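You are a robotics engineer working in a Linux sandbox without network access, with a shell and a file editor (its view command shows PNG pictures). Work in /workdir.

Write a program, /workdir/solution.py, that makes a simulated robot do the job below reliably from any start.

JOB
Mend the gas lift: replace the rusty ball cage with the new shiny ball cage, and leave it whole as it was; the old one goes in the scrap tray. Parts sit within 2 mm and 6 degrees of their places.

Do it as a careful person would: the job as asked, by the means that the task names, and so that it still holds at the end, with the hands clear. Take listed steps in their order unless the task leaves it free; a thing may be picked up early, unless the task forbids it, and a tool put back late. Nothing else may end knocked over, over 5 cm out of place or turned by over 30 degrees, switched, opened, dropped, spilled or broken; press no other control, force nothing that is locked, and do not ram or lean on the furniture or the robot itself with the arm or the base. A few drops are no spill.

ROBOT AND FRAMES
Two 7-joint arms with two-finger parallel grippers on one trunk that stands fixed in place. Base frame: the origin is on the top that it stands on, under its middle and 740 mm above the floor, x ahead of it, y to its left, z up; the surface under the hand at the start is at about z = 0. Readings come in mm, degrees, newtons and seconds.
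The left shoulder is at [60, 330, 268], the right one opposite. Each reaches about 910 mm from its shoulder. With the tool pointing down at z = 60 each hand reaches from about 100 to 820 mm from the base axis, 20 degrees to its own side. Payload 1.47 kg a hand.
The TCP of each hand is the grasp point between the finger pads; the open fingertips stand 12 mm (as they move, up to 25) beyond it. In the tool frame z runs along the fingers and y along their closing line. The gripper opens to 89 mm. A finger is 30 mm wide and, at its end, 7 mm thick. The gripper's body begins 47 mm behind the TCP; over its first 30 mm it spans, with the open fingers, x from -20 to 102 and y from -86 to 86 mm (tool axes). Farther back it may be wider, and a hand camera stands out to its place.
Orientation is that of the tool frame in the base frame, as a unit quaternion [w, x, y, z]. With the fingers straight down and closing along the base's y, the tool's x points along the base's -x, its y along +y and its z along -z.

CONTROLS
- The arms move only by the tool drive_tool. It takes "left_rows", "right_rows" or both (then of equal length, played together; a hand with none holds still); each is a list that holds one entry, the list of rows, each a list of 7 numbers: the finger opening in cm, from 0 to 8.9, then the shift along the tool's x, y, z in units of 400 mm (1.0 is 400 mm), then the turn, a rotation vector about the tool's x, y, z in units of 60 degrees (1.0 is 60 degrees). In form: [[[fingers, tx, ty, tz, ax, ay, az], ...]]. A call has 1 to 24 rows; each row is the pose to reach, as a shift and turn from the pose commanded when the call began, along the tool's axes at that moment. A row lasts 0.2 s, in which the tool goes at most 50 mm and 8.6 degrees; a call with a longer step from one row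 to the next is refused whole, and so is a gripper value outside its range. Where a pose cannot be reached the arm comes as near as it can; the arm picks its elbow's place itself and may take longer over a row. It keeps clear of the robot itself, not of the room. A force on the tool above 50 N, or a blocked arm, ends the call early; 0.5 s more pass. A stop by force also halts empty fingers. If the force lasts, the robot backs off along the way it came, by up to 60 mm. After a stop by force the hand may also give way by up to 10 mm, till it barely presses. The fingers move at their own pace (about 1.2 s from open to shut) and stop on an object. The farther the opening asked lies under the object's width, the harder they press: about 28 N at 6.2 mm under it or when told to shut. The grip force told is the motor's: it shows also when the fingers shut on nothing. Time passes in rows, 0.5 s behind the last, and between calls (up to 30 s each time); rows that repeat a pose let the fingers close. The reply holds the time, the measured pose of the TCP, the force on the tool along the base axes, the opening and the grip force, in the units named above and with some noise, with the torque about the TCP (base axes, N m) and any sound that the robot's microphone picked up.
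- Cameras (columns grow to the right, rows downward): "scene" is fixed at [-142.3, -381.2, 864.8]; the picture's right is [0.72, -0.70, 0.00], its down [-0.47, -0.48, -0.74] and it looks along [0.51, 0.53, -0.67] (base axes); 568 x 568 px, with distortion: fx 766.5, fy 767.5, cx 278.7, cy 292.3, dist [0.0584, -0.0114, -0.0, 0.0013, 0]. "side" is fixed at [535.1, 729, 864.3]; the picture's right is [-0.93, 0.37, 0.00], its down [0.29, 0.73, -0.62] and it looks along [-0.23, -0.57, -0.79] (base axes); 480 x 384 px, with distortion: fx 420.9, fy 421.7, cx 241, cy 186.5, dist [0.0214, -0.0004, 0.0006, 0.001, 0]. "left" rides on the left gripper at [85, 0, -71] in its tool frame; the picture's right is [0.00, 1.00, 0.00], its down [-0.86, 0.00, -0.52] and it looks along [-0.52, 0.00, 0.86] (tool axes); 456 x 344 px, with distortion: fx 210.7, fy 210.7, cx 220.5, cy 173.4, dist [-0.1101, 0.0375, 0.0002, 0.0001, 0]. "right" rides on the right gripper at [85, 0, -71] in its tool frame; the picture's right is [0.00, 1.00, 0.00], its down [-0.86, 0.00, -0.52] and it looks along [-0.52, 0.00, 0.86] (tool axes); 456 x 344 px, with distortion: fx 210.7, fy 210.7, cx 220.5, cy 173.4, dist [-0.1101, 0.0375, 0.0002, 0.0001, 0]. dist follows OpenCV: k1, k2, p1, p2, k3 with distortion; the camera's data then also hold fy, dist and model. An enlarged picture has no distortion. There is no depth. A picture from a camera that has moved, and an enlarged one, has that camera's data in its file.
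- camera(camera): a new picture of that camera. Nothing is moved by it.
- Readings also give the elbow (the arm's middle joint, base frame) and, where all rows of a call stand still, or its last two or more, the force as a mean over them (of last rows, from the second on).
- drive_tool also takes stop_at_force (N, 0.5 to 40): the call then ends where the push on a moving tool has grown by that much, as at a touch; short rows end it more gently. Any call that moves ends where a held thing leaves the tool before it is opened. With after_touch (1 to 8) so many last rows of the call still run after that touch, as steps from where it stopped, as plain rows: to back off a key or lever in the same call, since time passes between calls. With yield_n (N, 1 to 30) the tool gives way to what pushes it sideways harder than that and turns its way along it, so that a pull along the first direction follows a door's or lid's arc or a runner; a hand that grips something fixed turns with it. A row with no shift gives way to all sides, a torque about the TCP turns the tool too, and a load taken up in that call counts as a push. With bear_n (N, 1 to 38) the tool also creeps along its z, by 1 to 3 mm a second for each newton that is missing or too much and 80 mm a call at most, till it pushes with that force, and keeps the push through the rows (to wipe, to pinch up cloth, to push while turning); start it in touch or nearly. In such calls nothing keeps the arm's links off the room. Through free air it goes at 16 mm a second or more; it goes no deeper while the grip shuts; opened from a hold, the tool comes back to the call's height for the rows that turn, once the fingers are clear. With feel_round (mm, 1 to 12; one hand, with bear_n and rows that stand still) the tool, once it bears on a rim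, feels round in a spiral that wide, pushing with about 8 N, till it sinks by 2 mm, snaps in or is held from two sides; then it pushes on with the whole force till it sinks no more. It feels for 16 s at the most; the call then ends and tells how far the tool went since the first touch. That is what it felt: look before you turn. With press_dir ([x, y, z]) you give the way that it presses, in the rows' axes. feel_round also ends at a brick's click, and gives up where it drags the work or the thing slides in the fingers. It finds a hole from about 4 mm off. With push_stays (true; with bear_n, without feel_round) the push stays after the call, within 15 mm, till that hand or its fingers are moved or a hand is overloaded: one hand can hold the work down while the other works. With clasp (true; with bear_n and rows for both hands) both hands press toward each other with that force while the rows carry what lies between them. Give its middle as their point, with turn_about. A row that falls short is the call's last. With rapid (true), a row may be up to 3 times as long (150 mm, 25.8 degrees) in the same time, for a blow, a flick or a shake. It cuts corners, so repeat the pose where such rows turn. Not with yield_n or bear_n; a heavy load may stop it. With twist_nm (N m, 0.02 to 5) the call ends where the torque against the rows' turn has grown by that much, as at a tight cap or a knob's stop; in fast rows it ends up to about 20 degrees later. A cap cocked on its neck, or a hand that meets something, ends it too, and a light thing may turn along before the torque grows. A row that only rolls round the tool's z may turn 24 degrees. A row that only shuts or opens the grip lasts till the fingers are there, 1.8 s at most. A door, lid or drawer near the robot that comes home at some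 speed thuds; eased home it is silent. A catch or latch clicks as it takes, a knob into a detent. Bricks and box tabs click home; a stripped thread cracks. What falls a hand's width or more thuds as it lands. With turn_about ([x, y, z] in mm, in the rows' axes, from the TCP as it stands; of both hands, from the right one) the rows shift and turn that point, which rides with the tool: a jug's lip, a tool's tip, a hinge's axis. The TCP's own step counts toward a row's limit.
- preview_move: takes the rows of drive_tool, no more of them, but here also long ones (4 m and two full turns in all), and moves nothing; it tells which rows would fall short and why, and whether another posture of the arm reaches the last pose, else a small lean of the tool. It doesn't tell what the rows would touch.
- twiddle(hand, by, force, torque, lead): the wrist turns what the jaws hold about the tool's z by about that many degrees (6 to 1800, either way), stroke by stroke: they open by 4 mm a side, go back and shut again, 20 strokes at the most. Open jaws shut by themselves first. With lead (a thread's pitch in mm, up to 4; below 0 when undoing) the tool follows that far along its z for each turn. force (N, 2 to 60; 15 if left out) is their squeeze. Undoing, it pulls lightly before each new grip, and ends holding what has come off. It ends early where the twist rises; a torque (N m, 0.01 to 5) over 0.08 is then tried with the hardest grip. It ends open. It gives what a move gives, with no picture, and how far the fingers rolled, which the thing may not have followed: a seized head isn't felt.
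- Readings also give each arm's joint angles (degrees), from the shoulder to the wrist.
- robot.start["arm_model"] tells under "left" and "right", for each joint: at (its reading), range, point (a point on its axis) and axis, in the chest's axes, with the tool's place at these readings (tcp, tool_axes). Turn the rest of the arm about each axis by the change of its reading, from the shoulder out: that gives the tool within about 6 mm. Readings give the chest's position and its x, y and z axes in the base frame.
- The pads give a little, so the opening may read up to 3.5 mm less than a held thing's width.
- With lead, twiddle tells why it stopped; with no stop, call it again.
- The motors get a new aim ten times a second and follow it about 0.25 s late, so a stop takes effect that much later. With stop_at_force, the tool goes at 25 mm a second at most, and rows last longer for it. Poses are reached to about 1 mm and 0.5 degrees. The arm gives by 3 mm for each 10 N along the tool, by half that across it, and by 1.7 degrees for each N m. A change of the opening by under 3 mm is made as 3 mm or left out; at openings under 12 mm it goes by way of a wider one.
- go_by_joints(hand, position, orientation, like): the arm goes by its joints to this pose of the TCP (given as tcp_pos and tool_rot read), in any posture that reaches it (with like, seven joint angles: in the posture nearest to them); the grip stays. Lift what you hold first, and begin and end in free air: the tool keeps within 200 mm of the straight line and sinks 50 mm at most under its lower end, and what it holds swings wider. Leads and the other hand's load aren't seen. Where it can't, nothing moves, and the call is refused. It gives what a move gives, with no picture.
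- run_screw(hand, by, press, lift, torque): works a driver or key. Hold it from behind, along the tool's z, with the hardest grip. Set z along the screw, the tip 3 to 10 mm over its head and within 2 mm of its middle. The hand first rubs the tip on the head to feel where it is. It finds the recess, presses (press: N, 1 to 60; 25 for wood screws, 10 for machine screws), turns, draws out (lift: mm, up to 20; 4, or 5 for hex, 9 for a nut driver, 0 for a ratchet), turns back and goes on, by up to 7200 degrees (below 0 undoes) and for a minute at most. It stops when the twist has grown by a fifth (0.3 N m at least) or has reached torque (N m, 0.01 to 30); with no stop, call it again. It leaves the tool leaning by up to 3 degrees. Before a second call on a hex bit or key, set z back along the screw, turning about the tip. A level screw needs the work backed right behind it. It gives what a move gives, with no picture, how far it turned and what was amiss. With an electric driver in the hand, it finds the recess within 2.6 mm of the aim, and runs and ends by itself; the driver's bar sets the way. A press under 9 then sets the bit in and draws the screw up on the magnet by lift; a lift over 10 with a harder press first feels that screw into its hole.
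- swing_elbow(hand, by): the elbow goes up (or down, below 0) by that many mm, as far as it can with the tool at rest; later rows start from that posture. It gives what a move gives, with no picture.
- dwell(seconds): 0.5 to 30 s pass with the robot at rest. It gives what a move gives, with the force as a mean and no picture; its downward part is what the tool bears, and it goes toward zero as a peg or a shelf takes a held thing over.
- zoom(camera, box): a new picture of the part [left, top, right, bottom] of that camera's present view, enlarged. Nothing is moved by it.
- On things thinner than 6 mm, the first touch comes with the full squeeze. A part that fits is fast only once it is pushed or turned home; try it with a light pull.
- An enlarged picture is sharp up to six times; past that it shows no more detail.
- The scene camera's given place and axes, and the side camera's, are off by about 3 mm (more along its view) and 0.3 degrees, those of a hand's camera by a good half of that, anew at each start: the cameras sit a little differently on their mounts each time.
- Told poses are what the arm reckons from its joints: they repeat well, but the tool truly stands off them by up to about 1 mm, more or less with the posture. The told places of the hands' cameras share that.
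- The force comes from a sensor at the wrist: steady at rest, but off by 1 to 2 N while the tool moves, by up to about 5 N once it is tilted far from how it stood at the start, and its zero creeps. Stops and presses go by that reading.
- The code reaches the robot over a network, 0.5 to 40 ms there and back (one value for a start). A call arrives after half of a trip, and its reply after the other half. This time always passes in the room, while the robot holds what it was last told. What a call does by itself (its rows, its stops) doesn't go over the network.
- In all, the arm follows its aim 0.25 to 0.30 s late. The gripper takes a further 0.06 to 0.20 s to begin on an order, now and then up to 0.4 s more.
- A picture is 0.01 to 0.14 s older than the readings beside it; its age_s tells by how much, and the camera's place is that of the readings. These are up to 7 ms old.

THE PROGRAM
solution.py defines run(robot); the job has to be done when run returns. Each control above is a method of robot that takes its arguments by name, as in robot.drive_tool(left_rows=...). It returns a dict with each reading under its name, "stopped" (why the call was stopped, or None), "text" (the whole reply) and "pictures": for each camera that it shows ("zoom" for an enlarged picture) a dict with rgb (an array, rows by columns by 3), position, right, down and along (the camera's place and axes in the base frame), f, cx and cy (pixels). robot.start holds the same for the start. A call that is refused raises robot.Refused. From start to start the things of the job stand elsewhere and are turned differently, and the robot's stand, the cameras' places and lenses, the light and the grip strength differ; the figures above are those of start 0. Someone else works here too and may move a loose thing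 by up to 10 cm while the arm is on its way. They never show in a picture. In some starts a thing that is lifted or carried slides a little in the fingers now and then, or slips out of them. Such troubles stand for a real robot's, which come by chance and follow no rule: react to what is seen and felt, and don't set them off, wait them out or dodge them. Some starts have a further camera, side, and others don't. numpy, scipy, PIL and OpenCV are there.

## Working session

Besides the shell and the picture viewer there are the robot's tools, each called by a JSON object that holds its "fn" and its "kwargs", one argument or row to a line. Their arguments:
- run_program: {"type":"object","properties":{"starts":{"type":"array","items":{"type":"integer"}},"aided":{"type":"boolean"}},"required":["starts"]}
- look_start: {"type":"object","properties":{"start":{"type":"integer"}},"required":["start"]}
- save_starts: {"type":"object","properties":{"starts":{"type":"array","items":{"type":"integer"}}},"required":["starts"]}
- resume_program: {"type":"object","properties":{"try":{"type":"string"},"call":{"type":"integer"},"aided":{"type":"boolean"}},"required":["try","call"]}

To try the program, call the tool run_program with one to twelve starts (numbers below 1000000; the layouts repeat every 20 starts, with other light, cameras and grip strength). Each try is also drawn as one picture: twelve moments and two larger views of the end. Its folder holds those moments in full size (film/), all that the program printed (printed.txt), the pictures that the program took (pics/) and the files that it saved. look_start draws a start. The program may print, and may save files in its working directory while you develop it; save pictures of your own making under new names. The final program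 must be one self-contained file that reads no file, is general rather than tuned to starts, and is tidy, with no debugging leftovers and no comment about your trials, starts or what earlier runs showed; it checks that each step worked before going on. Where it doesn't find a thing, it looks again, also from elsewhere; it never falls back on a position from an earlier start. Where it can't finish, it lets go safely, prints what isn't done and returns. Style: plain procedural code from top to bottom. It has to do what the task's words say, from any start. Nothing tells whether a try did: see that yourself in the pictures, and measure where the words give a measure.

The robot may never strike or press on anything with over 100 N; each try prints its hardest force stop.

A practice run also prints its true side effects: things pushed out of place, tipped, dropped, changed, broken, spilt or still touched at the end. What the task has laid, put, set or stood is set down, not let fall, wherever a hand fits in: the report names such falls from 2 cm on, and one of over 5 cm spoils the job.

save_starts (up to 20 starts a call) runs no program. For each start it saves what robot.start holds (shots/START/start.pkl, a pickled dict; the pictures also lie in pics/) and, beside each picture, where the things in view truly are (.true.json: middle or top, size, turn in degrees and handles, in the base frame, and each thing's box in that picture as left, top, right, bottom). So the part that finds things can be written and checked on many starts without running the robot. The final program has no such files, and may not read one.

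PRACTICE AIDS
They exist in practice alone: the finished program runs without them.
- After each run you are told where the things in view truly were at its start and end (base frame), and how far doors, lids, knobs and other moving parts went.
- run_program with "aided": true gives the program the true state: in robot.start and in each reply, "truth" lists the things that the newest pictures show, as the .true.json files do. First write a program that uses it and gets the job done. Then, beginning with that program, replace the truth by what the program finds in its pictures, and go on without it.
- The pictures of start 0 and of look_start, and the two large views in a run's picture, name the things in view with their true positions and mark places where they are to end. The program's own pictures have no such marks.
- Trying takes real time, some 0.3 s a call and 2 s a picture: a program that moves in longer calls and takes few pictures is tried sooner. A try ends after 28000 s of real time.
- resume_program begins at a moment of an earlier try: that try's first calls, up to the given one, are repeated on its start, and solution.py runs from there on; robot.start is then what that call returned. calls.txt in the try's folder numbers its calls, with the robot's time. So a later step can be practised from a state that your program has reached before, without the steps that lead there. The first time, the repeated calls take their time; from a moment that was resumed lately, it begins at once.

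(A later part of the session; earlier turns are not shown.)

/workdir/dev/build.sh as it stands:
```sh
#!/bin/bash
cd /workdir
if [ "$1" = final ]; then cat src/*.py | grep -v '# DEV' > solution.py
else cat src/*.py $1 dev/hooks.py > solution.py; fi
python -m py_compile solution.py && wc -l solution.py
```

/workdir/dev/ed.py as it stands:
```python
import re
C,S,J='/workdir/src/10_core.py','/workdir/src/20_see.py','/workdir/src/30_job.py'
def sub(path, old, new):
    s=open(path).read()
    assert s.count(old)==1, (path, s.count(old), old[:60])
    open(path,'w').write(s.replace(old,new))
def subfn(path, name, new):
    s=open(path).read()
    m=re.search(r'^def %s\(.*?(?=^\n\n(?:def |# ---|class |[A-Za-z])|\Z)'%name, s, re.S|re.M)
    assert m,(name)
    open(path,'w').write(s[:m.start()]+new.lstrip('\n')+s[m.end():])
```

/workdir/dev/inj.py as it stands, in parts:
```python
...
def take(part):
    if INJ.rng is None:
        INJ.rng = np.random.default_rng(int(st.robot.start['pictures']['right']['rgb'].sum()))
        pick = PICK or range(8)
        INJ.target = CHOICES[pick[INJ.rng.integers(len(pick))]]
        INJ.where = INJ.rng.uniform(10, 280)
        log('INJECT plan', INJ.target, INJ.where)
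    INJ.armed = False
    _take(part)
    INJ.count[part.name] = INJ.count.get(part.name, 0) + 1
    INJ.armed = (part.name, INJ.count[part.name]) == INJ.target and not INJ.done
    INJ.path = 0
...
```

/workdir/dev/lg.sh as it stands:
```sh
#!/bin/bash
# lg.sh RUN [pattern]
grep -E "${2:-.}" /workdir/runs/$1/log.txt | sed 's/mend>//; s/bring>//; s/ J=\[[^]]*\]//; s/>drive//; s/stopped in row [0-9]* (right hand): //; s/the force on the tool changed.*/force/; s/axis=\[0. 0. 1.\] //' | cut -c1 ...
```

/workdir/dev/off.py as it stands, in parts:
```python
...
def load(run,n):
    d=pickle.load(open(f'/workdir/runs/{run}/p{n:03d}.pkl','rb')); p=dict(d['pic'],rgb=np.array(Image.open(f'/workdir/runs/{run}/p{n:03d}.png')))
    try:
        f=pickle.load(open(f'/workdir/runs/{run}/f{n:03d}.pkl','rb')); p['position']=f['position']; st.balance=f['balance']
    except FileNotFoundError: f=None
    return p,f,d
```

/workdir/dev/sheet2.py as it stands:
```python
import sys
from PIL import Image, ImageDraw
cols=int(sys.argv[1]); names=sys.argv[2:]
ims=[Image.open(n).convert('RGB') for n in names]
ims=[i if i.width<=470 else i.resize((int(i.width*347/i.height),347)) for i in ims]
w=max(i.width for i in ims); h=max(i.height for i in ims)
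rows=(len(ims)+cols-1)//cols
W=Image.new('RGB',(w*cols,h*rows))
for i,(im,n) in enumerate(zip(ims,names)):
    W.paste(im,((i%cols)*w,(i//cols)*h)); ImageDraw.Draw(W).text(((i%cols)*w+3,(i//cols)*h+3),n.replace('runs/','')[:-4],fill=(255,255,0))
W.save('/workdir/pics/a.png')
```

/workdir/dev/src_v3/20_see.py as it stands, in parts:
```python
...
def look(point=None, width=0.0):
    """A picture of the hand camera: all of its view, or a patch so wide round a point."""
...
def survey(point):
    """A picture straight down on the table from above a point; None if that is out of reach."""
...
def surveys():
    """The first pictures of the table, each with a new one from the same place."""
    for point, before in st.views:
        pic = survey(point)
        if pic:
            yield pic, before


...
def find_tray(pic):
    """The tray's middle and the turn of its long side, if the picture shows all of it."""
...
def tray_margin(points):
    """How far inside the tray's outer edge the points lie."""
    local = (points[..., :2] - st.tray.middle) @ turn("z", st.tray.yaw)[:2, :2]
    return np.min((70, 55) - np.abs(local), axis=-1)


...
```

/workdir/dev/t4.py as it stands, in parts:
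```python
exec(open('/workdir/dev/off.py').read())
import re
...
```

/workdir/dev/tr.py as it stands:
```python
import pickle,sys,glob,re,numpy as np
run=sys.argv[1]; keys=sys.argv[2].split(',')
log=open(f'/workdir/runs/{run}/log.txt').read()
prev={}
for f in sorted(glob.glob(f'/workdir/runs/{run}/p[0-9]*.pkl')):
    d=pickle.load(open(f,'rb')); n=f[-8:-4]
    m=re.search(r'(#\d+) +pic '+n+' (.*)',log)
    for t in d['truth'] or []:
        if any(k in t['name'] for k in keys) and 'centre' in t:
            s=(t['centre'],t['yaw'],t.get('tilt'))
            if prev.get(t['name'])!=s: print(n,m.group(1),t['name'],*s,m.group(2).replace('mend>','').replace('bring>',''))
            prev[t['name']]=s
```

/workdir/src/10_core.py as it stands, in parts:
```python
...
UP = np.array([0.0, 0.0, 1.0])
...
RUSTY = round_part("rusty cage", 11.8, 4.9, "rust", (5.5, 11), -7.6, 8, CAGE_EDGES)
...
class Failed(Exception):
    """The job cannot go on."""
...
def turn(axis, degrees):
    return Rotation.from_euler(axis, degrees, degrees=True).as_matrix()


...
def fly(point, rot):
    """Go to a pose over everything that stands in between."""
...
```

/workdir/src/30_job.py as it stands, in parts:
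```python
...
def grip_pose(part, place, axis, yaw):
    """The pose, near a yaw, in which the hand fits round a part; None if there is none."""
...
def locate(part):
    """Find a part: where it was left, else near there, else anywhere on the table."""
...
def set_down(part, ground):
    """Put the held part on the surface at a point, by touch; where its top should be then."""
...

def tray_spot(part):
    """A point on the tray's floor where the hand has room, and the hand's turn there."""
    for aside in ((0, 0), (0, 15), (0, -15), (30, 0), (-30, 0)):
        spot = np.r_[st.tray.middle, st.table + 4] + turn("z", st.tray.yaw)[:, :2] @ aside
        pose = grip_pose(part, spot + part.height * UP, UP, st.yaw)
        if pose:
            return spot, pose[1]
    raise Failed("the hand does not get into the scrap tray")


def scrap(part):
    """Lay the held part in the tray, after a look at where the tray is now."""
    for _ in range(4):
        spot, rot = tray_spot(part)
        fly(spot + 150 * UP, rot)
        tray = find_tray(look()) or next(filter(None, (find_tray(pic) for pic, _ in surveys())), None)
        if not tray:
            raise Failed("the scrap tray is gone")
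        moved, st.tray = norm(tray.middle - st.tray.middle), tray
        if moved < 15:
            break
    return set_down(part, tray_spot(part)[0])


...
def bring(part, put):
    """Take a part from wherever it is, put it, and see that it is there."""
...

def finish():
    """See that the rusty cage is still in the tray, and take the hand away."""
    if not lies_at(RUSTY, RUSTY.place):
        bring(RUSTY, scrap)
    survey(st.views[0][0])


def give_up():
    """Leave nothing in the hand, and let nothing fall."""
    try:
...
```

```bash
cd /workdir; python - <<'E'
import json,glob,pickle,numpy as np
for s in range(20):
    T={}
    for f in glob.glob(f'shots/{s}/pics/*.true.json'):
        for t in json.load(open(f))['things']: T.setdefault(t['name'],t)
    st=pickle.load(open(f'shots/{s}/start.pkl','rb'))
    def p(n):
        t=T.get(n); 
        return None if not t else [int(v) for v in (t.get('centre') or t.get('top') or [0,0])[:2]]
    print(s,'L',p('lift tube'),'tray',p('scrap tray'),'leaf',p('leaflet'),'R',np.round(st['right_tcp_pos']),'Lh',np.round(st['left_tcp_pos']),[(n,p(n)) for n in T if n not in('lift tube','scrap tray','leaflet','shiny ball cage','end washer','retaining cap')])
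E
```

```text
0 L [375, 150] tray [425, -164] leaf [638, 270] R [ 377. -105.  392.] Lh [347. 181. 397.] []
1 L [375, 100] tray [238, -118] leaf [570, 87] R [382. -85. 374.] Lh [361. 152. 422.] []
2 L [275, 50] tray [247, -244] leaf [536, 104] R [ 332. -208.  383.] Lh [380.  96. 422.] []
3 L [375, 0] tray [345, -252] leaf [627, 5] R [ 327. -216.  406.] Lh [383.  83. 452.] []
4 L [375, -50] tray [265, -317] leaf [568, 60] R [ 420. -480.  376.] Lh [319.  33. 396.] [('sticky notes', [665, -500])]
5 L [375, 0] tray [481, -171] leaf [556, 127] R [ 314. -233.  415.] Lh [386.  65. 475.] []
6 L [375, 0] tray [416, -157] leaf None R [ 327. -215.  443.] Lh [378. 103. 460.] []
7 L [375, 50] tray [426, -129] leaf None R [ 370. -129.  432.] Lh [376. 112. 452.] []
8 L [375, 0] tray [390, -247] leaf [627, 104] R [ 313. -236.  403.] Lh [456.  79. 422.] []
9 L [375, 0] tray [180, -41] leaf [566, 82] R [ 333. -206.  439.] Lh [368. 134. 387.] []
10 L [275, 200] tray [175, -66] leaf [535, 210] R [319.  31. 439.] Lh [313. 424. 451.] []
11 L [325, 100] tray [300, -143] leaf [610, 30] R [ 374. -117.  436.] Lh [352. 172. 421.] []
12 L [375, 100] tray [300, -146] leaf [626, 118] R [ 358. -159.  415.] Lh [358. 159. 396.] []
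13 L [375, 100] tray [240, -183] leaf None R [ 370. -129.  441.] Lh [350. 176. 446.] []
14 L [375, 50] tray [322, -239] leaf [642, 130] R [ 356. -165.  452.] Lh [377. 104. 371.] []
15 L [175, 200] tray [137, -79] leaf [435, 214] R [391.  18. 413.] Lh [273. 282. 460.] []
16 L [325, 150] tray [307, -127] leaf [589, 111] R [387. -60. 475.] Lh [316. 231. 408.] []
17 L [375, 0] tray [273, -277] leaf [582, 122] R [ 351. -302.  402.] Lh [384.  78. 475.] []
18 L [325, 50] tray [426, -216] leaf [481, 162] R [ 336. -202.  393.] Lh [381.  93. 387.] []
19 L [275, 200] tray [266, -63] leaf [508, 150] R [320.  30. 458.] Lh [390. 471. 385.] []
```

```bash
cd /workdir; python - <<'E'
import sys; sys.path.insert(0,'/workdir/dev')
from ed import *
subfn(J,'tray_spot','''
def tray_spot():
    """A point on the tray's floor where the hand has room, and the hand's turn there."""
    for aside in ((0, 0), (0, 15), (0, -15), (30, 0), (-30, 0)):
        spot = np.r_[st.tray.middle, st.table + 4] + turn("z", st.tray.yaw)[:, :2] @ aside
        pose = grip_pose(RUSTY, spot + RUSTY.height * UP, UP, st.yaw)
        if pose:
            return spot, pose[1]
    raise Failed("the hand does not get into the scrap tray")


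def follow_tray():
    """See where the tray is now: from above where it was, else from the first viewpoints."""
    for _ in range(4):
        spot, rot = tray_spot()
        fly(spot + 150 * UP, rot)
        tray = find_tray(look()) or next(filter(None, (find_tray(pic) for pic, _ in surveys())), None)
        if not tray:
            raise Failed("the scrap tray is gone")
        moved, st.tray = norm(tray.middle - st.tray.middle), tray
        if moved < 15:
            break
''')
subfn(J,'scrap','''
def scrap(part):
    """Lay the held part in the tray."""
    follow_tray()
    return set_down(part, tray_spot()[0])
''')
subfn(J,'finish','''
def finish():
    """See that the rusty cage is still in the tray, and take the hand away."""
    follow_tray()
    locate(RUSTY)
    if tray_margin(RUSTY.place) < RUSTY.radius:
        bring(RUSTY, scrap)
    survey(st.views[0][0])
''')
E
sed -i 's/^PICK = .*/PICK = [1, 6]/; s/uniform(10, 280)/uniform(60, 420)/' dev/inj.py; dev/build.sh dev/inj.py; grep -n "tray_spot" src/*.py
```

```text
1266 solution.py
src/30_job.py:335:def tray_spot():
src/30_job.py:348:        spot, rot = tray_spot()
src/30_job.py:361:    return set_down(part, tray_spot()[0])
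```

{"fn": "run_program", "kwargs": {
  "starts": [115,116,117,118,119,120,121,122,123,124,125,126],
  "aided": true
}}

```text
start 115: the program ran to its end; ended at 445 s after 388 calls; force stops 0; side effects: none; picture: runs/036_start115/film.png
truly, at the start (base frame, mm): shiny ball cage middle [105.0, 70.0, 25.0], turned -90.0 degrees; lift tube middle [175.0, 200.0, 107.0], turned -90.0 degrees; end washer middle [175.0, 200.0, 171.0], turned -90.0 degrees; retaining cap middle [175.0, 200.0, 183.0], turned -90.0 degrees; scrap tray top [137.0, -79.0, 4.0], turned -80.0 degrees; leaflet middle [435.0, 214.0, 133.0], turned -83.0 degrees
truly, at the end (base frame, mm): shiny ball cage middle [175.0, 200.0, 160.0], turned -88.0 degrees; lift tube middle [175.0, 200.0, 107.0], turned -87.0 degrees; end washer middle [175.0, 200.0, 171.0], turned -80.0 degrees; retaining cap middle [175.0, 200.0, 183.0], turned -89.0 degrees; rusty ball cage middle [139.0, -82.0, 7.0], turned 130.0 degrees; scrap tray top [137.0, -79.0, 4.0], turned -80.0 degrees; scrap tray middle [137.0, -79.0, 13.0], turned -80.0 degrees; sticky notes middle [465.0, -250.0, 5.0], turned -98.0 degrees; leaflet middle [435.0, 214.0, 133.0], turned -83.0 degrees
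Once more: the tube slipped out of the fingers.
Once more: the rusty cage slipped out of the fingers.
Once more: the washer had shifted on the tube.
Done.

start 116: the program ran to its end; ended at 340 s after 316 calls; force stops 0; side effects: none; picture: runs/036_start116/film.png
truly, at the start (base frame, mm): shiny ball cage middle [255.0, 20.0, 25.0], turned -90.0 degrees; lift tube middle [325.0, 150.0, 107.0], turned -90.0 degrees; end washer middle [325.0, 150.0, 171.0], turned -90.0 degrees; retaining cap middle [325.0, 150.0, 183.0], turned -90.0 degrees; scrap tray top [307.0, -127.0, 4.0], turned -119.0 degrees; scrap tray middle [307.0, -127.0, 13.0], turned -119.0 degrees; leaflet middle [589.0, 111.0, 133.0], turned -101.0 degrees
truly, at the end (base frame, mm): shiny ball cage middle [325.0, 150.0, 160.0], turned -90.0 degrees; lift tube middle [326.0, 150.0, 107.0], turned -97.0 degrees; end washer middle [137.0, 312.0, 16.0], turned 166.0 degrees; retaining cap middle [219.0, 150.0, 9.0], turned -89.0 degrees; rusty ball cage middle [311.0, -130.0, 7.0], turned -88.0 degrees; scrap tray top [307.0, -127.0, 4.0], turned -119.0 degrees
Once more: the rusty cage did not come free.
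Once more: the tube slipped out of the fingers.
Stopped: the end washer was not found within reach. Not done: seating the end washer, seating the cap, the last look.

start 117: the program ran to its end; ended at 313 s after 282 calls; force stops 0; side effects: none; picture: runs/036_start117/film.png
truly, at the start (base frame, mm): shiny ball cage middle [305.0, -130.0, 25.0], turned -90.0 degrees; lift tube middle [375.0, 0.0, 107.0], turned -90.0 degrees; end washer middle [375.0, 0.0, 171.0], turned -90.0 degrees; retaining cap middle [375.0, 0.0, 183.0], turned -90.0 degrees; scrap tray top [273.0, -277.0, 4.0], turned -89.0 degrees; leaflet middle [582.0, 122.0, 133.0], turned -93.0 degrees; scrap tray middle [273.0, -277.0, 13.0], turned -89.0 degrees
truly, at the end (base frame, mm): shiny ball cage middle [375.0, 0.0, 160.0], turned -90.0 degrees; lift tube middle [375.0, 0.0, 107.0], turned -90.0 degrees; end washer middle [375.0, 0.0, 171.0], turned -90.0 degrees; retaining cap middle [375.0, 0.0, 183.0], turned -89.0 degrees; rusty ball cage middle [276.0, -278.0, 7.0], turned -86.0 degrees; scrap tray top [273.0, -277.0, 4.0], turned -89.0 degrees; scrap tray middle [273.0, -277.0, 13.0], turned -89.0 degrees
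Once more: the rusty cage did not come free.
Done.

start 118: the program ran to its end; ended at 318 s after 294 calls; force stops 0; side effects: none; picture: runs/036_start118/film.png
truly, at the start (base frame, mm): shiny ball cage middle [255.0, -80.0, 25.0], turned -90.0 degrees; lift tube middle [325.0, 50.0, 107.0], turned -90.0 degrees; end washer middle [325.0, 50.0, 171.0], turned -90.0 degrees; retaining cap middle [325.0, 50.0, 183.0], turned -90.0 degrees; scrap tray top [426.0, -216.0, 4.0], turned -117.0 degrees; leaflet middle [481.0, 162.0, 133.0], turned -89.0 degrees; scrap tray middle [426.0, -216.0, 13.0], turned -117.0 degrees
truly, at the end (base frame, mm): shiny ball cage middle [325.0, 50.0, 160.0], turned -85.0 degrees; lift tube middle [325.0, 50.0, 107.0], turned -85.0 degrees; end washer middle [325.0, 50.0, 171.0], turned -86.0 degrees; retaining cap middle [325.0, 50.0, 183.0], turned -89.0 degrees; rusty ball cage middle [430.0, -219.0, 7.0], turned -89.0 degrees; scrap tray top [427.0, -216.0, 4.0], turned -117.0 degrees; scrap tray middle [427.0, -216.0, 13.0], turned -117.0 degrees; leaflet middle [481.0, 162.0, 133.0], turned -89.0 degrees
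Once more: the tube slipped out of the fingers.
Once more: the rusty cage did not come free.
Done.

start 119: the program ran to its end; ended at 422 s after 378 calls; force stops 0; side effects: none; picture: runs/036_start119/film.png
truly, at the start (base frame, mm): shiny ball cage middle [205.0, 70.0, 25.0], turned -90.0 degrees; lift tube middle [275.0, 200.0, 107.0], turned -90.0 degrees; end washer middle [275.0, 200.0, 171.0], turned -90.0 degrees; retaining cap middle [275.0, 200.0, 183.0], turned -90.0 degrees; scrap tray top [266.0, -63.0, 4.0], turned -99.0 degrees; leaflet middle [508.0, 150.0, 133.0], turned -88.0 degrees; scrap tray middle [266.0, -63.0, 13.0], turned -99.0 degrees
truly, at the end (base frame, mm): shiny ball cage middle [275.0, 200.0, 160.0], turned -88.0 degrees; lift tube middle [275.0, 200.0, 107.0], turned -84.0 degrees; end washer middle [275.0, 200.0, 171.0], turned -74.0 degrees; retaining cap middle [275.0, 200.0, 183.0], turned -89.0 degrees; rusty ball cage middle [271.0, -64.0, 7.0], turned -88.0 degrees; scrap tray top [266.0, -63.0, 4.0], turned -99.0 degrees; scrap tray middle [266.0, -63.0, 13.0], turned -99.0 degrees; leaflet middle [508.0, 150.0, 133.0], turned -88.0 degrees
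Once more: the rusty cage did not come free.
Once more: the tube slipped out of the fingers.
Once more: the washer had shifted on the tube.
Done.

start 120: the program ran to its end; ended at 376 s after 341 calls; force stops 0; side effects: none; picture: runs/036_start120/film.png
truly, at the start (base frame, mm): shiny ball cage middle [305.0, 20.0, 25.0], turned -90.0 degrees; lift tube middle [375.0, 150.0, 107.0], turned -90.0 degrees; end washer middle [375.0, 150.0, 171.0], turned -90.0 degrees; retaining cap middle [375.0, 150.0, 183.0], turned -90.0 degrees; scrap tray top [425.0, -164.0, 4.0], turned -92.0 degrees; scrap tray middle [425.0, -164.0, 13.0], turned -92.0 degrees; leaflet middle [638.0, 270.0, 133.0], turned -97.0 degrees
truly, at the end (base frame, mm): shiny ball cage middle [375.0, 150.0, 160.0], turned -86.0 degrees; lift tube middle [375.0, 151.0, 107.0], turned -84.0 degrees; end washer middle [375.0, 150.0, 171.0], turned 52.0 degrees; retaining cap middle [375.0, 150.0, 183.0], turned -89.0 degrees; rusty ball cage middle [428.0, -166.0, 7.0], turned -85.0 degrees; scrap tray top [425.0, -164.0, 4.0], turned -92.0 degrees; scrap tray middle [425.0, -164.0, 13.0], turned -92.0 degrees
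Once more: the rusty cage did not come free.
Once more: the rusty cage did not come free.
Once more: the tube slipped out of the fingers.
Done.

start 121: the program ran to its end; ended at 427 s after 385 calls; force stops 0; side effects: none; picture: runs/036_start121/film.png
truly, at the start (base frame, mm): shiny ball cage middle [305.0, -30.0, 25.0], turned -90.0 degrees; lift tube middle [375.0, 100.0, 107.0], turned -90.0 degrees; end washer middle [375.0, 100.0, 171.0], turned -90.0 degrees; retaining cap middle [375.0, 100.0, 183.0], turned -90.0 degrees; scrap tray top [238.0, -118.0, 4.0], turned 93.0 degrees; scrap tray middle [238.0, -118.0, 13.0], turned 93.0 degrees; leaflet middle [570.0, 86.0, 133.0], turned -75.0 degrees
truly, at the end (base frame, mm): shiny ball cage middle [375.0, 100.0, 160.0], turned -88.0 degrees; lift tube middle [375.0, 100.0, 107.0], turned -86.0 degrees; end washer middle [375.0, 100.0, 171.0], turned -84.0 degrees; retaining cap middle [375.0, 100.0, 183.0], turned -90.0 degrees; rusty ball cage middle [240.0, -119.0, 7.0], turned -90.0 degrees; scrap tray top [238.0, -118.0, 4.0], turned 93.0 degrees; scrap tray middle [238.0, -118.0, 13.0], turned 93.0 degrees; leaflet middle [570.0, 86.0, 133.0], turned -75.0 degrees
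Once more: the washer had shifted on the tube.
Once more: the tube sits askew in the fingers.
Done.

start 122: the program ran to its end; ended at 577 s after 509 calls; force stops 0; side effects: none; picture: runs/036_start122/film.png
truly, at the start (base frame, mm): shiny ball cage middle [205.0, -80.0, 25.0], turned -90.0 degrees; lift tube middle [275.0, 50.0, 107.0], turned -90.0 degrees; end washer middle [275.0, 50.0, 171.0], turned -90.0 degrees; retaining cap middle [275.0, 50.0, 183.0], turned -90.0 degrees; scrap tray top [247.0, -244.0, 4.0], turned -66.0 degrees; leaflet middle [536.0, 104.0, 133.0], turned -83.0 degrees
truly, at the end (base frame, mm): shiny ball cage middle [275.0, 50.0, 160.0], turned -87.0 degrees; lift tube middle [274.0, 50.0, 107.0], turned -81.0 degrees; end washer middle [-123.0, 43.0, 2.0], turned -8.0 degrees; retaining cap middle [291.0, -49.0, 9.0], turned -90.0 degrees; rusty ball cage middle [247.0, -247.0, 7.0], turned -90.0 degrees; scrap tray top [247.0, -244.0, 4.0], turned -66.0 degrees; scrap tray middle [247.0, -244.0, 13.0], turned -66.0 degrees; pen pot middle [595.0, 540.0, 49.0], turned -90.0 degrees
Once more: the tube slipped out of the fingers.
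Once more: the tube has to be stood up first.
Once more: the tube has to be stood up first.
Once more: the tube has to be stood up first.
Once more: the tube is turned.
Once more: the tube is turned.
Stopped: the end washer was not found within reach. Not done: seating the end washer, seating the cap, the last look.

start 123: the program ran to its end; ended at 318 s after 288 calls; force stops 0; side effects: none; picture: runs/036_start123/film.png
truly, at the start (base frame, mm): shiny ball cage middle [305.0, -130.0, 25.0], turned -90.0 degrees; lift tube middle [375.0, 0.0, 107.0], turned -90.0 degrees; end washer middle [375.0, 0.0, 171.0], turned -90.0 degrees; retaining cap middle [375.0, 0.0, 183.0], turned -90.0 degrees; scrap tray top [345.0, -252.0, 4.0], turned -85.0 degrees; leaflet middle [627.0, 5.0, 133.0], turned -75.0 degrees; scrap tray middle [345.0, -252.0, 13.0], turned -85.0 degrees
truly, at the end (base frame, mm): shiny ball cage middle [375.0, 0.0, 160.0], turned -86.0 degrees; lift tube middle [375.0, 1.0, 107.0], turned -90.0 degrees; end washer middle [375.0, 0.0, 171.0], turned -88.0 degrees; retaining cap middle [375.0, 0.0, 183.0], turned -90.0 degrees; rusty ball cage middle [347.0, -255.0, 7.0], turned -86.0 degrees; scrap tray top [345.0, -252.0, 4.0], turned -85.0 degrees; scrap tray middle [345.0, -252.0, 13.0], turned -85.0 degrees; leaflet middle [627.0, 5.0, 133.0], turned -75.0 degrees
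Once more: the rusty cage did not come free.
Once more: the rusty cage did not come free.
Done.

start 124: the program ran to its end; ended at 514 s after 451 calls; force stops 0; side effects: gl cap on the floor; picture: runs/036_start124/film.png
truly, at the start (base frame, mm): shiny ball cage middle [305.0, -180.0, 25.0], turned -90.0 degrees; lift tube middle [375.0, -50.0, 107.0], turned -90.0 degrees; end washer middle [375.0, -50.0, 171.0], turned -90.0 degrees; retaining cap middle [375.0, -50.0, 183.0], turned -90.0 degrees; scrap tray top [265.0, -317.0, 4.0], turned -75.0 degrees; leaflet middle [568.0, 60.0, 133.0], turned -87.0 degrees; scrap tray middle [265.0, -317.0, 13.0], turned -75.0 degrees
truly, at the end (base frame, mm): rubber buffer middle [375.0, -50.0, 145.0], turned -87.0 degrees; bearing race middle [375.0, -50.0, 156.0], turned -87.0 degrees; shiny ball cage middle [375.0, -50.0, 160.0], turned -85.0 degrees; bearing race middle [375.0, -50.0, 165.0], turned -90.0 degrees; lift tube middle [190.0, 81.0, 63.0], turned 13.0 degrees; end washer middle [107.0, -130.0, 2.0], turned -88.0 degrees; retaining cap middle [-745.0, -42.0, -730.0], turned -67.0 degrees; rusty ball cage middle [264.0, -319.0, 7.0], turned -89.0 degrees; scrap tray top [265.0, -318.0, 4.0], turned -75.0 degrees; leaflet middle [568.0, 60.0, 133.0], turned -87.0 degrees; scrap tray middle [265.0, -318.0, 13.0], turned -75.0 degrees
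Once more: the tube slipped out of the fingers.
Once more: the tube lay in a tight place.
Once more: the tube lay in a tight place.
Once more: the hand was held up on its way.
Once more: the tube lay in a tight place.
Once more: the tube lay in a tight place.
Once more: the tube lay in a tight place.
Once more: the tube has to be stood up first.
Once more: the tube found nothing to stand on.
Once more: the tube found nothing to stand on.
Once more: the tube found nothing to stand on.
Once more: the tube found nothing to stand on.
Once more: the tube found nothing to stand on.
Once more: the tube found nothing to stand on.
Stopped: it went amiss too often. Not done: seating the tube, seating the end washer, seating the cap, the last look.

start 125: the program ran to its end; ended at 294 s after 266 calls; force stops 0; side effects: none; picture: runs/036_start125/film.png
truly, at the start (base frame, mm): shiny ball cage middle [305.0, -130.0, 25.0], turned -90.0 degrees; lift tube middle [375.0, 0.0, 107.0], turned -90.0 degrees; end washer middle [375.0, 0.0, 171.0], turned -90.0 degrees; retaining cap middle [375.0, 0.0, 183.0], turned -90.0 degrees; scrap tray top [481.0, -171.0, 4.0], turned -94.0 degrees; leaflet middle [556.0, 127.0, 133.0], turned -93.0 degrees
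truly, at the end (base frame, mm): shiny ball cage middle [376.0, 0.0, 160.0], turned -90.0 degrees; lift tube middle [375.0, 0.0, 107.0], turned -90.0 degrees; end washer middle [375.0, 0.0, 171.0], turned -90.0 degrees; retaining cap middle [375.0, 0.0, 183.0], turned -89.0 degrees; rusty ball cage middle [484.0, -172.0, 7.0], turned -90.0 degrees; scrap tray top [481.0, -171.0, 4.0], turned -94.0 degrees; scrap tray middle [481.0, -171.0, 13.0], turned -94.0 degrees; leaflet middle [556.0, 127.0, 133.0], turned -93.0 degrees
Done.

start 126: the program ran to its end; ended at 311 s after 283 calls; force stops 0; side effects: none; picture: runs/036_start126/film.png
truly, at the start (base frame, mm): shiny ball cage middle [305.0, -130.0, 25.0], turned -90.0 degrees; lift tube middle [375.0, 0.0, 107.0], turned -90.0 degrees; end washer middle [375.0, 0.0, 171.0], turned -90.0 degrees; retaining cap middle [375.0, 0.0, 183.0], turned -90.0 degrees; scrap tray top [416.0, -157.0, 4.0], turned 28.0 degrees; leaflet middle [644.0, 44.0, 133.0], turned -85.0 degrees; scrap tray middle [416.0, -157.0, 13.0], turned 28.0 degrees
truly, at the end (base frame, mm): shiny ball cage middle [375.0, 0.0, 160.0], turned -91.0 degrees; lift tube middle [375.0, 0.0, 107.0], turned -86.0 degrees; end washer middle [375.0, 0.0, 171.0], turned -86.0 degrees; retaining cap middle [375.0, 0.0, 183.0], turned -89.0 degrees; rusty ball cage middle [417.0, -161.0, 7.0], turned -89.0 degrees; scrap tray top [416.0, -157.0, 4.0], turned 28.0 degrees; scrap tray middle [416.0, -157.0, 13.0], turned 28.0 degrees
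Once more: the tube slipped out of the fingers.
Done.
```

```bash
cd /workdir; dev/lg.sh 036_start124 . 170 | sed -n '/INJECT drop/,$p' | grep -E 'AGAIN|hang|mouth|STOP|PUT|INJECT|FIT.*tube.*sharp=(0.[6-9]|1)' | sed 's/attempt>//; s/mount>//; s/take>take>//; s/ypr=//' | head -70; python dev/tr.py 036_start124 "lift tube,retaining cap" | tail -30
```

```text
INJECT drop tube [318.5  69.5 335.6]
AGAIN the tube slipped out of the fingers
   mouth tube 325.0 306.0 1.06 seen 0.01
   mouth tube 462.5 464.0 0.99 seen 0.01
   FIT p044 tube guess=[360.5  -58.    24.54] got=[310.94   1.13  25.11] axis=[0.21 0.98 0.  ] sharp=0.92 col=0.91
   mouth tube 227.5 170.0 1.33 seen 0.11
   FIT p045 tube guess=[360.39 -59.99  25.18] got=[ 284.6  -121.66   24.78] axis=[-0.21 -0.98  0.  ] sharp=0.86 col=0.90
   mouth tube 233.0 230.0 1.01 seen 0.36
   FIT p046 tube guess=[360.2  -60.55  24.85] got=[310.77   0.47  24.9 ] axis=[0.21 0.98 0.  ] sharp=0.90 col=0.88
   mouth tube 185.0 181.0 1.02 seen 0.4
#233 [263.9] grip>drag_clear>lower>move_z>drive r p=[299.8, -58.3, 77.5] [-127.3   24.9   -0.1] F=[-0.4, 0.1, 0.6] g=0.0/21.4 STOP force
AGAIN the tube lay in a tight place
   mouth tube 488.0 497.5 0.98 seen 0.53
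   FIT p048 tube guess=[330.38 -62.56  24.98] got=[ 273.58 -119.87   22.01] axis=[-0.21 -0.98  0.  ] sharp=0.92 col=0.99
   mouth tube 389.5 516.0 0.75 seen 0.48
   FIT p049 tube guess=[348.93 -58.7   22.06] got=[299.45   2.95  24.52] axis=[0.21 0.98 0.  ] sharp=0.88 col=0.89
   mouth tube 207.5 204.5 1.01 seen 0.4
#256 [291.7] grip>drag_clear>lower>move_z>drive r p=[278.8, -58.7, 73.5] [-52.5   0.    0. ] F=[-0.5, -0.3, 0.9] g=0.0/21.7 STOP force
AGAIN the tube lay in a tight place
   mouth tube 313.5 345.5 0.9 seen 0.51
   FIT p051 tube guess=[318.42 -61.    24.6 ] got=[ 260.29 -124.08   -2.87] axis=[-0.25 -0.97  0.  ] sharp=0.74 col=0.97
   mouth tube 425.0 505.5 0.84 seen 0.46
   FIT p052 tube guess=[338.12 -63.49  -2.49] got=[292.34  -2.87   3.73] axis=[0.22 0.97 0.  ] sharp=0.82 col=0.98
   mouth tube 380.0 505.5 0.75 seen 0.55
   mouth tube 163.5 178.5 0.91 seen 0.33
   FIT p055 tube guess=[342.5  -52.    24.54] got=[290.29   5.5   24.57] axis=[0.21 0.98 0.  ] sharp=0.99 col=0.89
   mouth tube 230.0 177.5 1.29 seen 0.11
   FIT p056 tube guess=[339.63 -55.6   24.65] got=[288.57   4.09  22.07] axis=[0.19 0.98 0.  ] sharp=0.86 col=0.95
   mouth tube 340.0 489.5 0.69 seen 0.51
   FIT p057 tube guess=[339.31 -57.29  22.08] got=[288.72   4.56  22.64] axis=[0.19 0.98 0.  ] sharp=0.83 col=0.94
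   mouth tube 342.5 513.5 0.67 seen 0.56
AGAIN the hand was held up on its way
   FIT p058 tube guess=[339.52 -56.84  22.65] got=[291.33   6.23  25.24] axis=[0.21 0.98 0.  ] sharp=0.95 col=0.98
   mouth tube 426.5 488.5 0.87 seen 0.56
   FIT p059 tube guess=[340.53 -54.84  25.33] got=[291.48   6.22  25.06] axis=[0.21 0.98 0.  ] sharp=0.95 col=0.99
   mouth tube 392.5 461.0 0.85 seen 0.56
#310 [351.6] grip>drag_clear>lower>move_z>drive r p=[277.7, -54.9, 73.6] [ 7.6  0.1 -0.1] F=[-0.4, 0.1, 0.5] g=0.0/21.9 STOP force
AGAIN the tube lay in a tight place
   FIT p063 tube guess=[364.5  -58.    24.54] got=[311.15   0.8   24.54] axis=[0.21 0.98 0.  ] sharp=0.92 col=0.89
   mouth tube 252.0 183.0 1.37 seen 0.11
   FIT p064 tube guess=[360.71 -60.35  24.6 ] got=[ 284.7  -121.92   24.72] axis=[-0.21 -0.98  0.  ] sharp=0.88 col=0.92
   mouth tube 216.0 215.0 1.0 seen 0.36
   FIT p065 tube guess=[360.36 -60.82  24.8 ] got=[310.61   0.43  25.29] axis=[0.21 0.98 0.  ] sharp=0.90 col=0.86
   mouth tube 223.5 219.5 1.01 seen 0.4
#337 [387.4] grip>drag_clear>lower>move_z>drive r p=[299.9, -58.2, 77.7] [-127.3   25.     0. ] F=[-0.2, 0.3, 0.3] g=0.0/21.8 STOP force
AGAIN the tube lay in a tight place
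   mouth tube 454.0 474.5 0.95 seen 0.52
   FIT p067 tube guess=[330.48 -62.5   25.37] got=[299.36  -0.9   10.1 ] axis=[0.21 0.98 0.  ] sharp=0.79 col=0.93
   mouth tube 382.5 481.5 0.79 seen 0.47
   FIT p068 tube guess=[348.93 -62.05  10.16] got=[308.45   4.06   8.85] axis=[0.23 0.97 0.  ] sharp=0.66 col=0.91
   mouth tube 173.0 171.5 1.0 seen 0.42
   FIT p069 tube guess=[356.52 -56.75   9.06] got=[299.87   3.59  22.17] axis=[0.2  0.98 0.  ] sharp=0.84 col=0.89
   mouth tube 210.0 211.0 0.99 seen 0.4
#364 [417.0] grip>drag_clear>lower>move_z>drive r p=[280.3, -58.4, 73.4] [-52.7   0.1  -0.2] F=[-0.3, 0.2, 0.3] g=0.0/21.6 STOP force
AGAIN the tube lay in a tight place
   FIT p070 tube guess=[319.9  -60.57  22.22] got=[274.39   7.05  23.91] axis=[0.13 0.99 0.  ] sharp=0.69 col=0.76
   mouth tube 478.0 482.5 0.99 seen 0.54
   FIT p071 tube guess=[328.72 -54.92  23.97] got=[283.32   7.98  25.64] axis=[0.21 0.98 0.  ] sharp=0.97 col=1.00
   mouth tube 392.0 434.5 0.9 seen 0.55
   FIT p072 tube guess=[332.71 -53.14  25.71] got=[283.35   7.78  25.34] axis=[0.21 0.98 0.  ] sharp=0.96 col=0.97
   mouth tube 452.0 510.5 0.88 seen 0.56
   FIT p073 tube guess=[283.48   7.78  49.38] got=[280.61  -2.28  45.18] axis=[ 0.21  0.98 -0.  ] sharp=0.88 col=0.47
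   FIT p073 tube guess=[284.1   10.71  54.58] got=[282.03   1.75  48.  ] axis=[ 0.21  0.98 -0.01] sharp=0.83 col=0.54
   FIT p073 tube guess=[283.48   7.78  49.38] got=[281.35   1.18  48.09] axis=[0.21 0.98 0.03] sharp=0.80 col=0.53
   FIT p073 tube guess=[282.86   4.86  44.18] got=[280.61  -2.31  45.18] axis=[ 0.21  0.98 -0.  ] sharp=0.88 col=0.48
   FIT p073 tube guess=[282.25   1.93  38.98] got=[280.12  -4.32  45.65] axis=[0.21 0.96 0.2 ] sharp=0.98 col=0.23
   FIT p073 tube guess=[281.63  -1.    33.78] got=[280.11  -4.41  45.69] axis=[0.21 0.96 0.21] sharp=0.98 col=0.23
   FIT p073 tube guess=[281.01  -3.92  28.57] got=[280.9   -1.27  49.54] axis=[0.2  0.91 0.36] sharp=0.88 col=0.14
   FIT p073 tube guess=[280.4   -6.85  23.37] got=[280.01  -4.69  46.65] axis=[0.2  0.91 0.36] sharp=0.96 col=0.33
   hang tube [24.84  0.4  -6.19] -> [17.89 -0.3   2.66] axis [ 0.87  0.   -0.5 ]
p001 #5 lift tube [375.0, -50.0, 107.0] -90.0 0 attempt>prepare>explore>survey
p001 #5 retaining cap [375.0, -50.0, 183.0] -90.0 0 attempt>prepare>explore>survey
p011 #45 retaining cap [375.0, -51.0, 223.0] -90.0 0 attempt>take>take>check_hold
p012 #51 retaining cap [271.0, -41.0, 40.0] -90.0 0 attempt>park>set_down>check_hold
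p013 #59 retaining cap [271.0, -40.0, 9.0] -89.0 0 attempt>lies_at>inspect>hover
p015 #70 lift tube [375.0, -50.0, 277.0] -90.0 0 attempt>take>take>check_hold
p016 #76 lift tube [321.0, 69.0, 92.0] -90.0 0 attempt>park>set_down>check_hold
p017 #84 lift tube [321.0, 70.0, 63.0] -90.0 0 attempt>lies_at>inspect>hover
p040 #206 lift tube [321.0, 69.0, 86.0] -90.0 0 attempt>mount>take>take>check_hold
p041 #214 lift tube [299.0, -60.0, 25.0] -12.0 90 attempt>mount>locate>inspect>hover
p041 #214 retaining cap [-745.0, -42.0, -730.0] -67.0 90 attempt>mount>locate>inspect>hover
p047 #244 lift tube [288.0, -58.0, 25.0] -12.0 90 attempt>mount>locate>inspect>hover
p050 #266 lift tube [278.0, -56.0, 25.0] -12.0 90 attempt>mount>locate>inspect>hover
p060 #318 lift tube [299.0, -60.0, 25.0] -12.0 90 attempt>mount>locate>inspect>hover
p066 #348 lift tube [288.0, -58.0, 25.0] -12.0 90 attempt>mount>locate>inspect>hover
p070 #374 lift tube [270.0, -54.0, 25.0] -12.0 90 attempt>mount>locate>inspect>hover
p073 #390 lift tube [270.0, -54.0, 49.0] -12.0 90 attempt>mount>take>take>check_hold
p074 #396 lift tube [249.0, 77.0, 104.0] 15.0 175 attempt>park>set_down>check_hold
p075 #404 lift tube [220.0, 67.0, 104.0] 15.0 175 attempt>park>set_down>check_hold
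p076 #412 lift tube [250.0, 107.0, 104.0] 15.0 175 attempt>park>set_down>check_hold
p077 #420 lift tube [190.0, 56.0, 104.0] 15.0 175 attempt>park>set_down>check_hold
p078 #428 lift tube [220.0, 98.0, 104.0] 15.0 175 attempt>park>set_down>check_hold
p079 #436 lift tube [249.0, 137.0, 105.0] 15.0 175 attempt>park>set_down>check_hold
p080 #444 lift tube [190.0, 87.0, 104.0] 15.0 175 give_up>park>set_down>check_hold
```

```bash
cd /workdir/runs/036_start124; python /workdir/dev/sheet2.py 3 p045.png p046.png p048.png p057.png p072.png p074.png
```

```text
(no output)
```

View /workdir/pics/a.png

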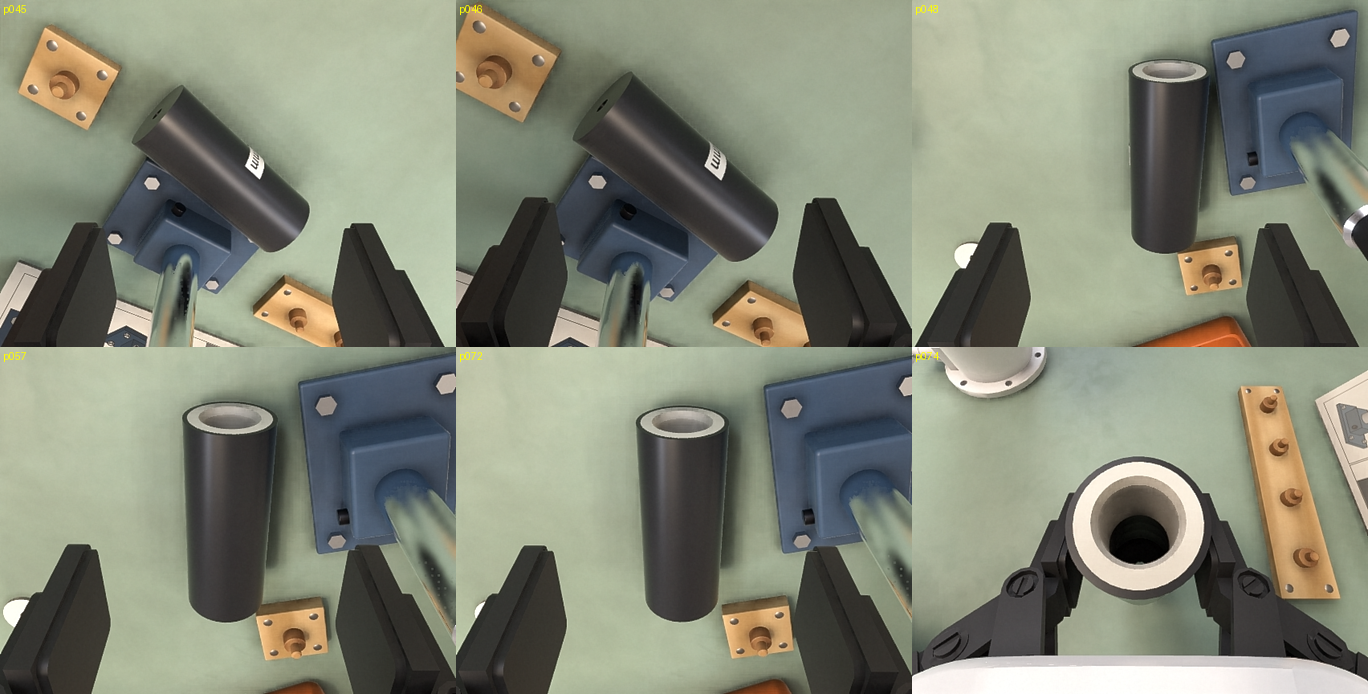

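```bash
cd /workdir; grep -h "mouth cap" runs/03[0-6]_*/log.txt | awk '{print $5, $7}' | sort -n | awk '{printf "%s/%s ", $1, $2} END {print ""}' | cut -c1-2500; dev/lg.sh 036_start122 . 170 | sed -n '/INJECT drop/,$p' | grep -E 'AGAIN|hang|mouth|PUT|INJECT' | head -40;  python dev/tr.py 036_start122 "lift tube" | tail -22; cat dev/off.py
```

```text
0.14/0.9 0.34/0.86 0.45/0.55 0.46/0.47 0.63/0.89 0.65/0.73 0.66/0.17 0.67/0.35 0.7/0.35 0.72/0.34 0.9/0.05 0.93/0.07 0.96/0.09 0.96/0.1 0.96/0.27 0.97/0.39 0.97/0.45 0.97/0.84 0.97/0.86 0.98/0.42 0.98/0.83 0.98/0.85 0.98/0.85 0.98/0.85 0.98/0.85 0.98/0.85 0.98/0.85 0.98/0.85 0.98/0.86 0.98/0.86 0.98/0.86 0.98/0.86 0.98/0.87 0.98/0.87 0.98/0.95 0.99/0.06 0.99/0.15 0.99/0.4 0.99/0.43 0.99/0.43 0.99/0.44 0.99/0.81 0.99/0.84 0.99/0.84 0.99/0.85 0.99/0.85 0.99/0.85 0.99/0.85 0.99/0.85 0.99/0.85 0.99/0.85 0.99/0.85 0.99/0.85 0.99/0.85 0.99/0.85 0.99/0.85 0.99/0.85 0.99/0.85 0.99/0.85 0.99/0.85 0.99/0.85 0.99/0.85 0.99/0.85 0.99/0.85 0.99/0.85 0.99/0.85 0.99/0.85 0.99/0.85 0.99/0.85 0.99/0.85 0.99/0.85 0.99/0.85 0.99/0.85 0.99/0.85 0.99/0.85 0.99/0.85 0.99/0.86 0.99/0.86 0.99/0.86 0.99/0.86 0.99/0.86 0.99/0.86 0.99/0.86 0.99/0.86 0.99/0.86 0.99/0.86 0.99/0.86 0.99/0.86 0.99/0.86 0.99/0.86 0.99/0.86 0.99/0.86 0.99/0.86 0.99/0.86 0.99/0.86 0.99/0.86 0.99/0.86 0.99/0.87 0.99/0.87 0.99/0.87 0.99/0.87 0.99/0.87 0.99/0.87 0.99/0.87 0.99/0.87 0.99/0.87 0.99/0.87 0.99/0.87 0.99/0.87 0.99/0.87 0.99/0.87 0.99/0.88 0.99/0.89 0.99/0.89 0.99/0.89 0.99/0.89 0.99/0.89 0.99/0.89 0.99/0.91 1.0/0.01 1.0/0.02 1.0/0.02 1.0/0.02 1.0/0.02 1.0/0.02 1.0/0.02 1.0/0.08 1.0/0.24 1.0/0.25 1.0/0.39 1.0/0.45 1.0/0.52 1.0/0.8 1.0/0.84 1.0/0.84 1.0/0.84 1.0/0.84 1.0/0.85 1.0/0.85 1.0/0.85 1.0/0.85 1.0/0.85 1.0/0.85 1.0/0.85 1.0/0.85 1.0/0.85 1.0/0.85 1.0/0.85 1.0/0.85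 1.0/0.85 1.0/0.85 1.0/0.85 1.0/0.85 1.0/0.85 1.0/0.85 1.0/0.85 1.0/0.85 1.0/0.85 1.0/0.85 1.0/0.85 1.0/0.85 1.0/0.85 1.0/0.85 1.0/0.85 1.0/0.85 1.0/0.85 1.0/0.85 1.0/0.85 1.0/0.85 1.0/0.85 1.0/0.85 1.0/0.86 1.0/0.86 1.0/0.86 1.0/0.86 1.0/0.86 1.0/0.86 1.0/0.86 1.0/0.86 1.0/0.86 1.0/0.86 1.0/0.86 1.0/0.86 1.0/0.86 1.0/0.86 1.0/0.86 1.0/0.86 1.0/0.86 1.0/0.86 1.0/0.87 1.0/0.87 1.0/0.87 1.0/0.87 1.0/0.87 1.0/0.87 1.0/0.87 1.0/0.87 1.0/0.87 1.0/0.87 1.0/0.87 1.0/0.87 1.0/0.87 1.0/0.87 1.0/0.87 1.0/0.87 1.0/0.87 1.0/0.87 1.0/0.87 1.0/0.88 1.0/0.88 1.0/0.89 1.0/0.89 1.0/0.89 1.0/0.89 1.0/0.89 1.0/0.9 1.0/0.9 1.0/0.91 1.0/0.94 1.01/0.08 1.01/0.45 1.01/0.46 1.01/0.5 1.01/0.51 1.01/0.52 1.01/0.84 1.01/0.84 1.01/0.85 1.01/0.85 1.01/0.85 1.01/0.85 1.01/0.85 1.01/0.85 1.01/0.85 1.01/0.85 1.01/0.85 1.01/0.85 1.01/0.85 1.01/0.85 1.01/0.85 1.01/0.85 1.01/0.85 1.01/0.86 1.01/0.86 1.01/0.86 1.01/0.86 1.01/0.86 1.01/0.86 1.01/0.86 1.01/0.87 1.01/0.87 1.01/0.87 1.01/0.87 1.01/0.87 1.01/0.87 1.01/0.87 1.01/0.87 1.01/0.87 1.01/0.87 1.01/0.87 1.01/0.87
INJECT drop tube [219.5 158.7 212.7]
AGAIN the tube slipped out of the fingers
   mouth tube 0.0 0.0 0.0 seen 0.23
   mouth tube 466.0 469.5 0.99 seen 0.07
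   mouth tube 239.5 249.0 0.96 seen 0.13
   mouth tube 156.0 151.5 1.02 seen 0.52
   mouth tube 149.5 145.5 1.02 seen 0.57
   hang tube [28.65 -0.46  7.83] -> [28.45 -0.37  7.49] axis [ 1.   -0.   -0.01]
AGAIN the tube has to be stood up first
   hang tube [28.45 -0.37  7.49] -> [27.9   0.34  7.86] axis [ 1.   -0.   -0.02]
   mouth tube 0.0 0.0 0.0 seen 0.05
   mouth tube 155.0 153.0 1.01 seen 0.56
   PUT tube [ 440.   -240.    124.74] [ 439.37 -177.05   24.34]
   mouth tube 155.0 152.0 1.01 seen 0.56
   hang tube [24.69 -0.03 -5.91] -> [ 15.68   0.91 -12.91] axis [ 0.83  0.   -0.56]
AGAIN the tube has to be stood up first
   hang tube [ 15.68   0.91 -12.91] -> [ 18.28   0.72 -18.88] axis [ 0.84  0.   -0.55]
   mouth tube 0.0 0.0 0.0 seen 0.04
   PUT tube [ 470.   -240.    124.74] None
   mouth tube 0.0 0.0 0.0 seen 0.03
   mouth tube 415.5 421.0 0.98 seen 0.07
   mouth tube 428.5 465.5 0.92 seen 0.3
   mouth tube 219.5 199.0 1.1 seen 0.33
   mouth tube 250.0 287.5 0.87 seen 0.48
   mouth tube 366.5 497.5 0.74 seen 0.52
   mouth tube 300.0 442.5 0.68 seen 0.56
   hang tube [-17.9   -0.19 -13.48] -> [-14.95   0.79 -15.1 ] axis [-0.65  0.   -0.76]
AGAIN the tube has to be stood up first
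   hang tube [-14.95   0.79 -15.1 ] -> [-15.93   0.79 -14.  ] axis [-0.65  0.   -0.76]
   PUT tube [ 450.   -270.    124.74] [ 449.   -271.46  124.8 ]
   hang tube [ 0.46 -0.6  -6.47] -> [ 0.   -0.56 -5.86] axis [-0.01 -0.01 -1.  ]
   hang tube [ 0.   -0.56 -5.86] -> [ 1.4   0.83 -6.55] axis [-0.   -0.01 -1.  ]
   PUT tube [370.   140.   124.74] [367.4  139.48 124.56]
   hang upper race [ 0.02 -0.77 19.62] -> [-1.12  0.02 19.79] axis [ 0.02  0.   -1.  ]
   mouth cap 304.5 302.0 1.0 seen 0.87
   PUT cap [289.29 -49.65  17.37] [289.32 -49.72  17.52]
   hang upper race [-1.12  0.02 19.79] -> [-1.17 -0.39 19.81] axis [ 0.02  0.   -1.  ]
   PUT upper race [289.32 -49.72  20.02] [288.06 -49.05  19.99]
   hang rusty cage [-0.46 -0.22 21.37] -> [-0.85 -0.36 22.24] axis [ 0.01  0.   -1.  ]
   hang rusty cage [-0.85 -0.36 22.24] -> [-1.03 -0.13 22.19] axis [ 0.01  0.   -1.  ]
p024 #123 lift tube [439.0, -241.0, 25.0] 180.0 90 attempt>lies_at>inspect>hover
p027 #139 lift tube [439.0, -242.0, 43.0] 176.0 72 attempt>take>take>check_hold
p028 #144 lift tube [469.0, -221.0, 94.0] 171.0 32 attempt>park>set_down>check_hold
p029 #153 lift tube [469.0, -264.0, 25.0] -180.0 90 attempt>lies_at>inspect>hover
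p039 #180 lift tube [469.0, -265.0, 48.0] -180.0 90 attempt>take>take>check_hold
p040 #185 lift tube [450.0, -271.0, 93.0] 169.0 1 attempt>park>set_down>check_hold
p041 #194 lift tube [450.0, -271.0, 63.0] 169.0 0 attempt>lies_at>inspect>hover
p043 #207 lift tube [450.0, -272.0, 86.0] 169.0 0 attempt>take>take>check_hold
p044 #213 lift tube [369.0, 140.0, 90.0] 9.0 1 attempt>park>set_down>check_hold
p045 #222 lift tube [369.0, 140.0, 63.0] 9.0 0 attempt>lies_at>inspect>hover
p068 #344 lift tube [368.0, 140.0, 86.0] 9.0 0 attempt>mount>take>take>check_hold
p069 #348 lift tube [274.0, 50.0, 273.0] 9.0 0 attempt>mount>thread>check_hold
p070 #355 lift tube [160.0, 128.0, 93.0] -81.0 0 attempt>park>set_down>check_hold
p071 #372 lift tube [159.0, 128.0, 63.0] -81.0 0 attempt>lies_at>inspect>hover
p073 #393 lift tube [160.0, 128.0, 87.0] -81.0 0 attempt>mount>take>take>check_hold
p074 #397 lift tube [274.0, 49.0, 274.0] -5.0 0 attempt>mount>thread>check_hold
p075 #404 lift tube [369.0, 169.0, 92.0] -81.0 0 attempt>park>set_down>check_hold
p076 #412 lift tube [368.0, 169.0, 63.0] -81.0 0 attempt>lies_at>inspect>hover
p078 #423 lift tube [369.0, 168.0, 87.0] -81.0 0 attempt>mount>take>take>check_hold
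p079 #427 lift tube [275.0, 50.0, 273.0] -81.0 0 attempt>mount>thread>check_hold
p080 #429 lift tube [274.0, 50.0, 254.0] -81.0 0 attempt>mount>thread>start_tube>washer_offset
p081 #436 lift tube [274.0, 50.0, 107.0] -81.0 0 attempt>mount>lies_at>inspect>hover
import sys, pickle, glob, numpy as np
from PIL import Image
src=''.join(open(f).read() for f in sorted(glob.glob('/workdir/src/*.py')))
exec(src)
np.set_printoptions(precision=2, suppress=True, linewidth=200)
def log(*a): print(*a)
LAST={}
def note(pic, part, guess, place, axis, sharp, coloured): LAST.update(place=place,axis=axis,sharp=sharp,coloured=coloured)
def dump(*a): pass
def load(run,n):
    d=pickle.load(open(f'/workdir/runs/{run}/p{n:03d}.pkl','rb')); p=dict(d['pic'],rgb=np.array(Image.open(f'/workdir/runs/{run}/p{n:03d}.png')))
    try:
        f=pickle.load(open(f'/workdir/runs/{run}/f{n:03d}.pkl','rb')); p['position']=f['position']; st.balance=f['balance']
    except FileNotFoundError: f=None
    return p,f,d
```

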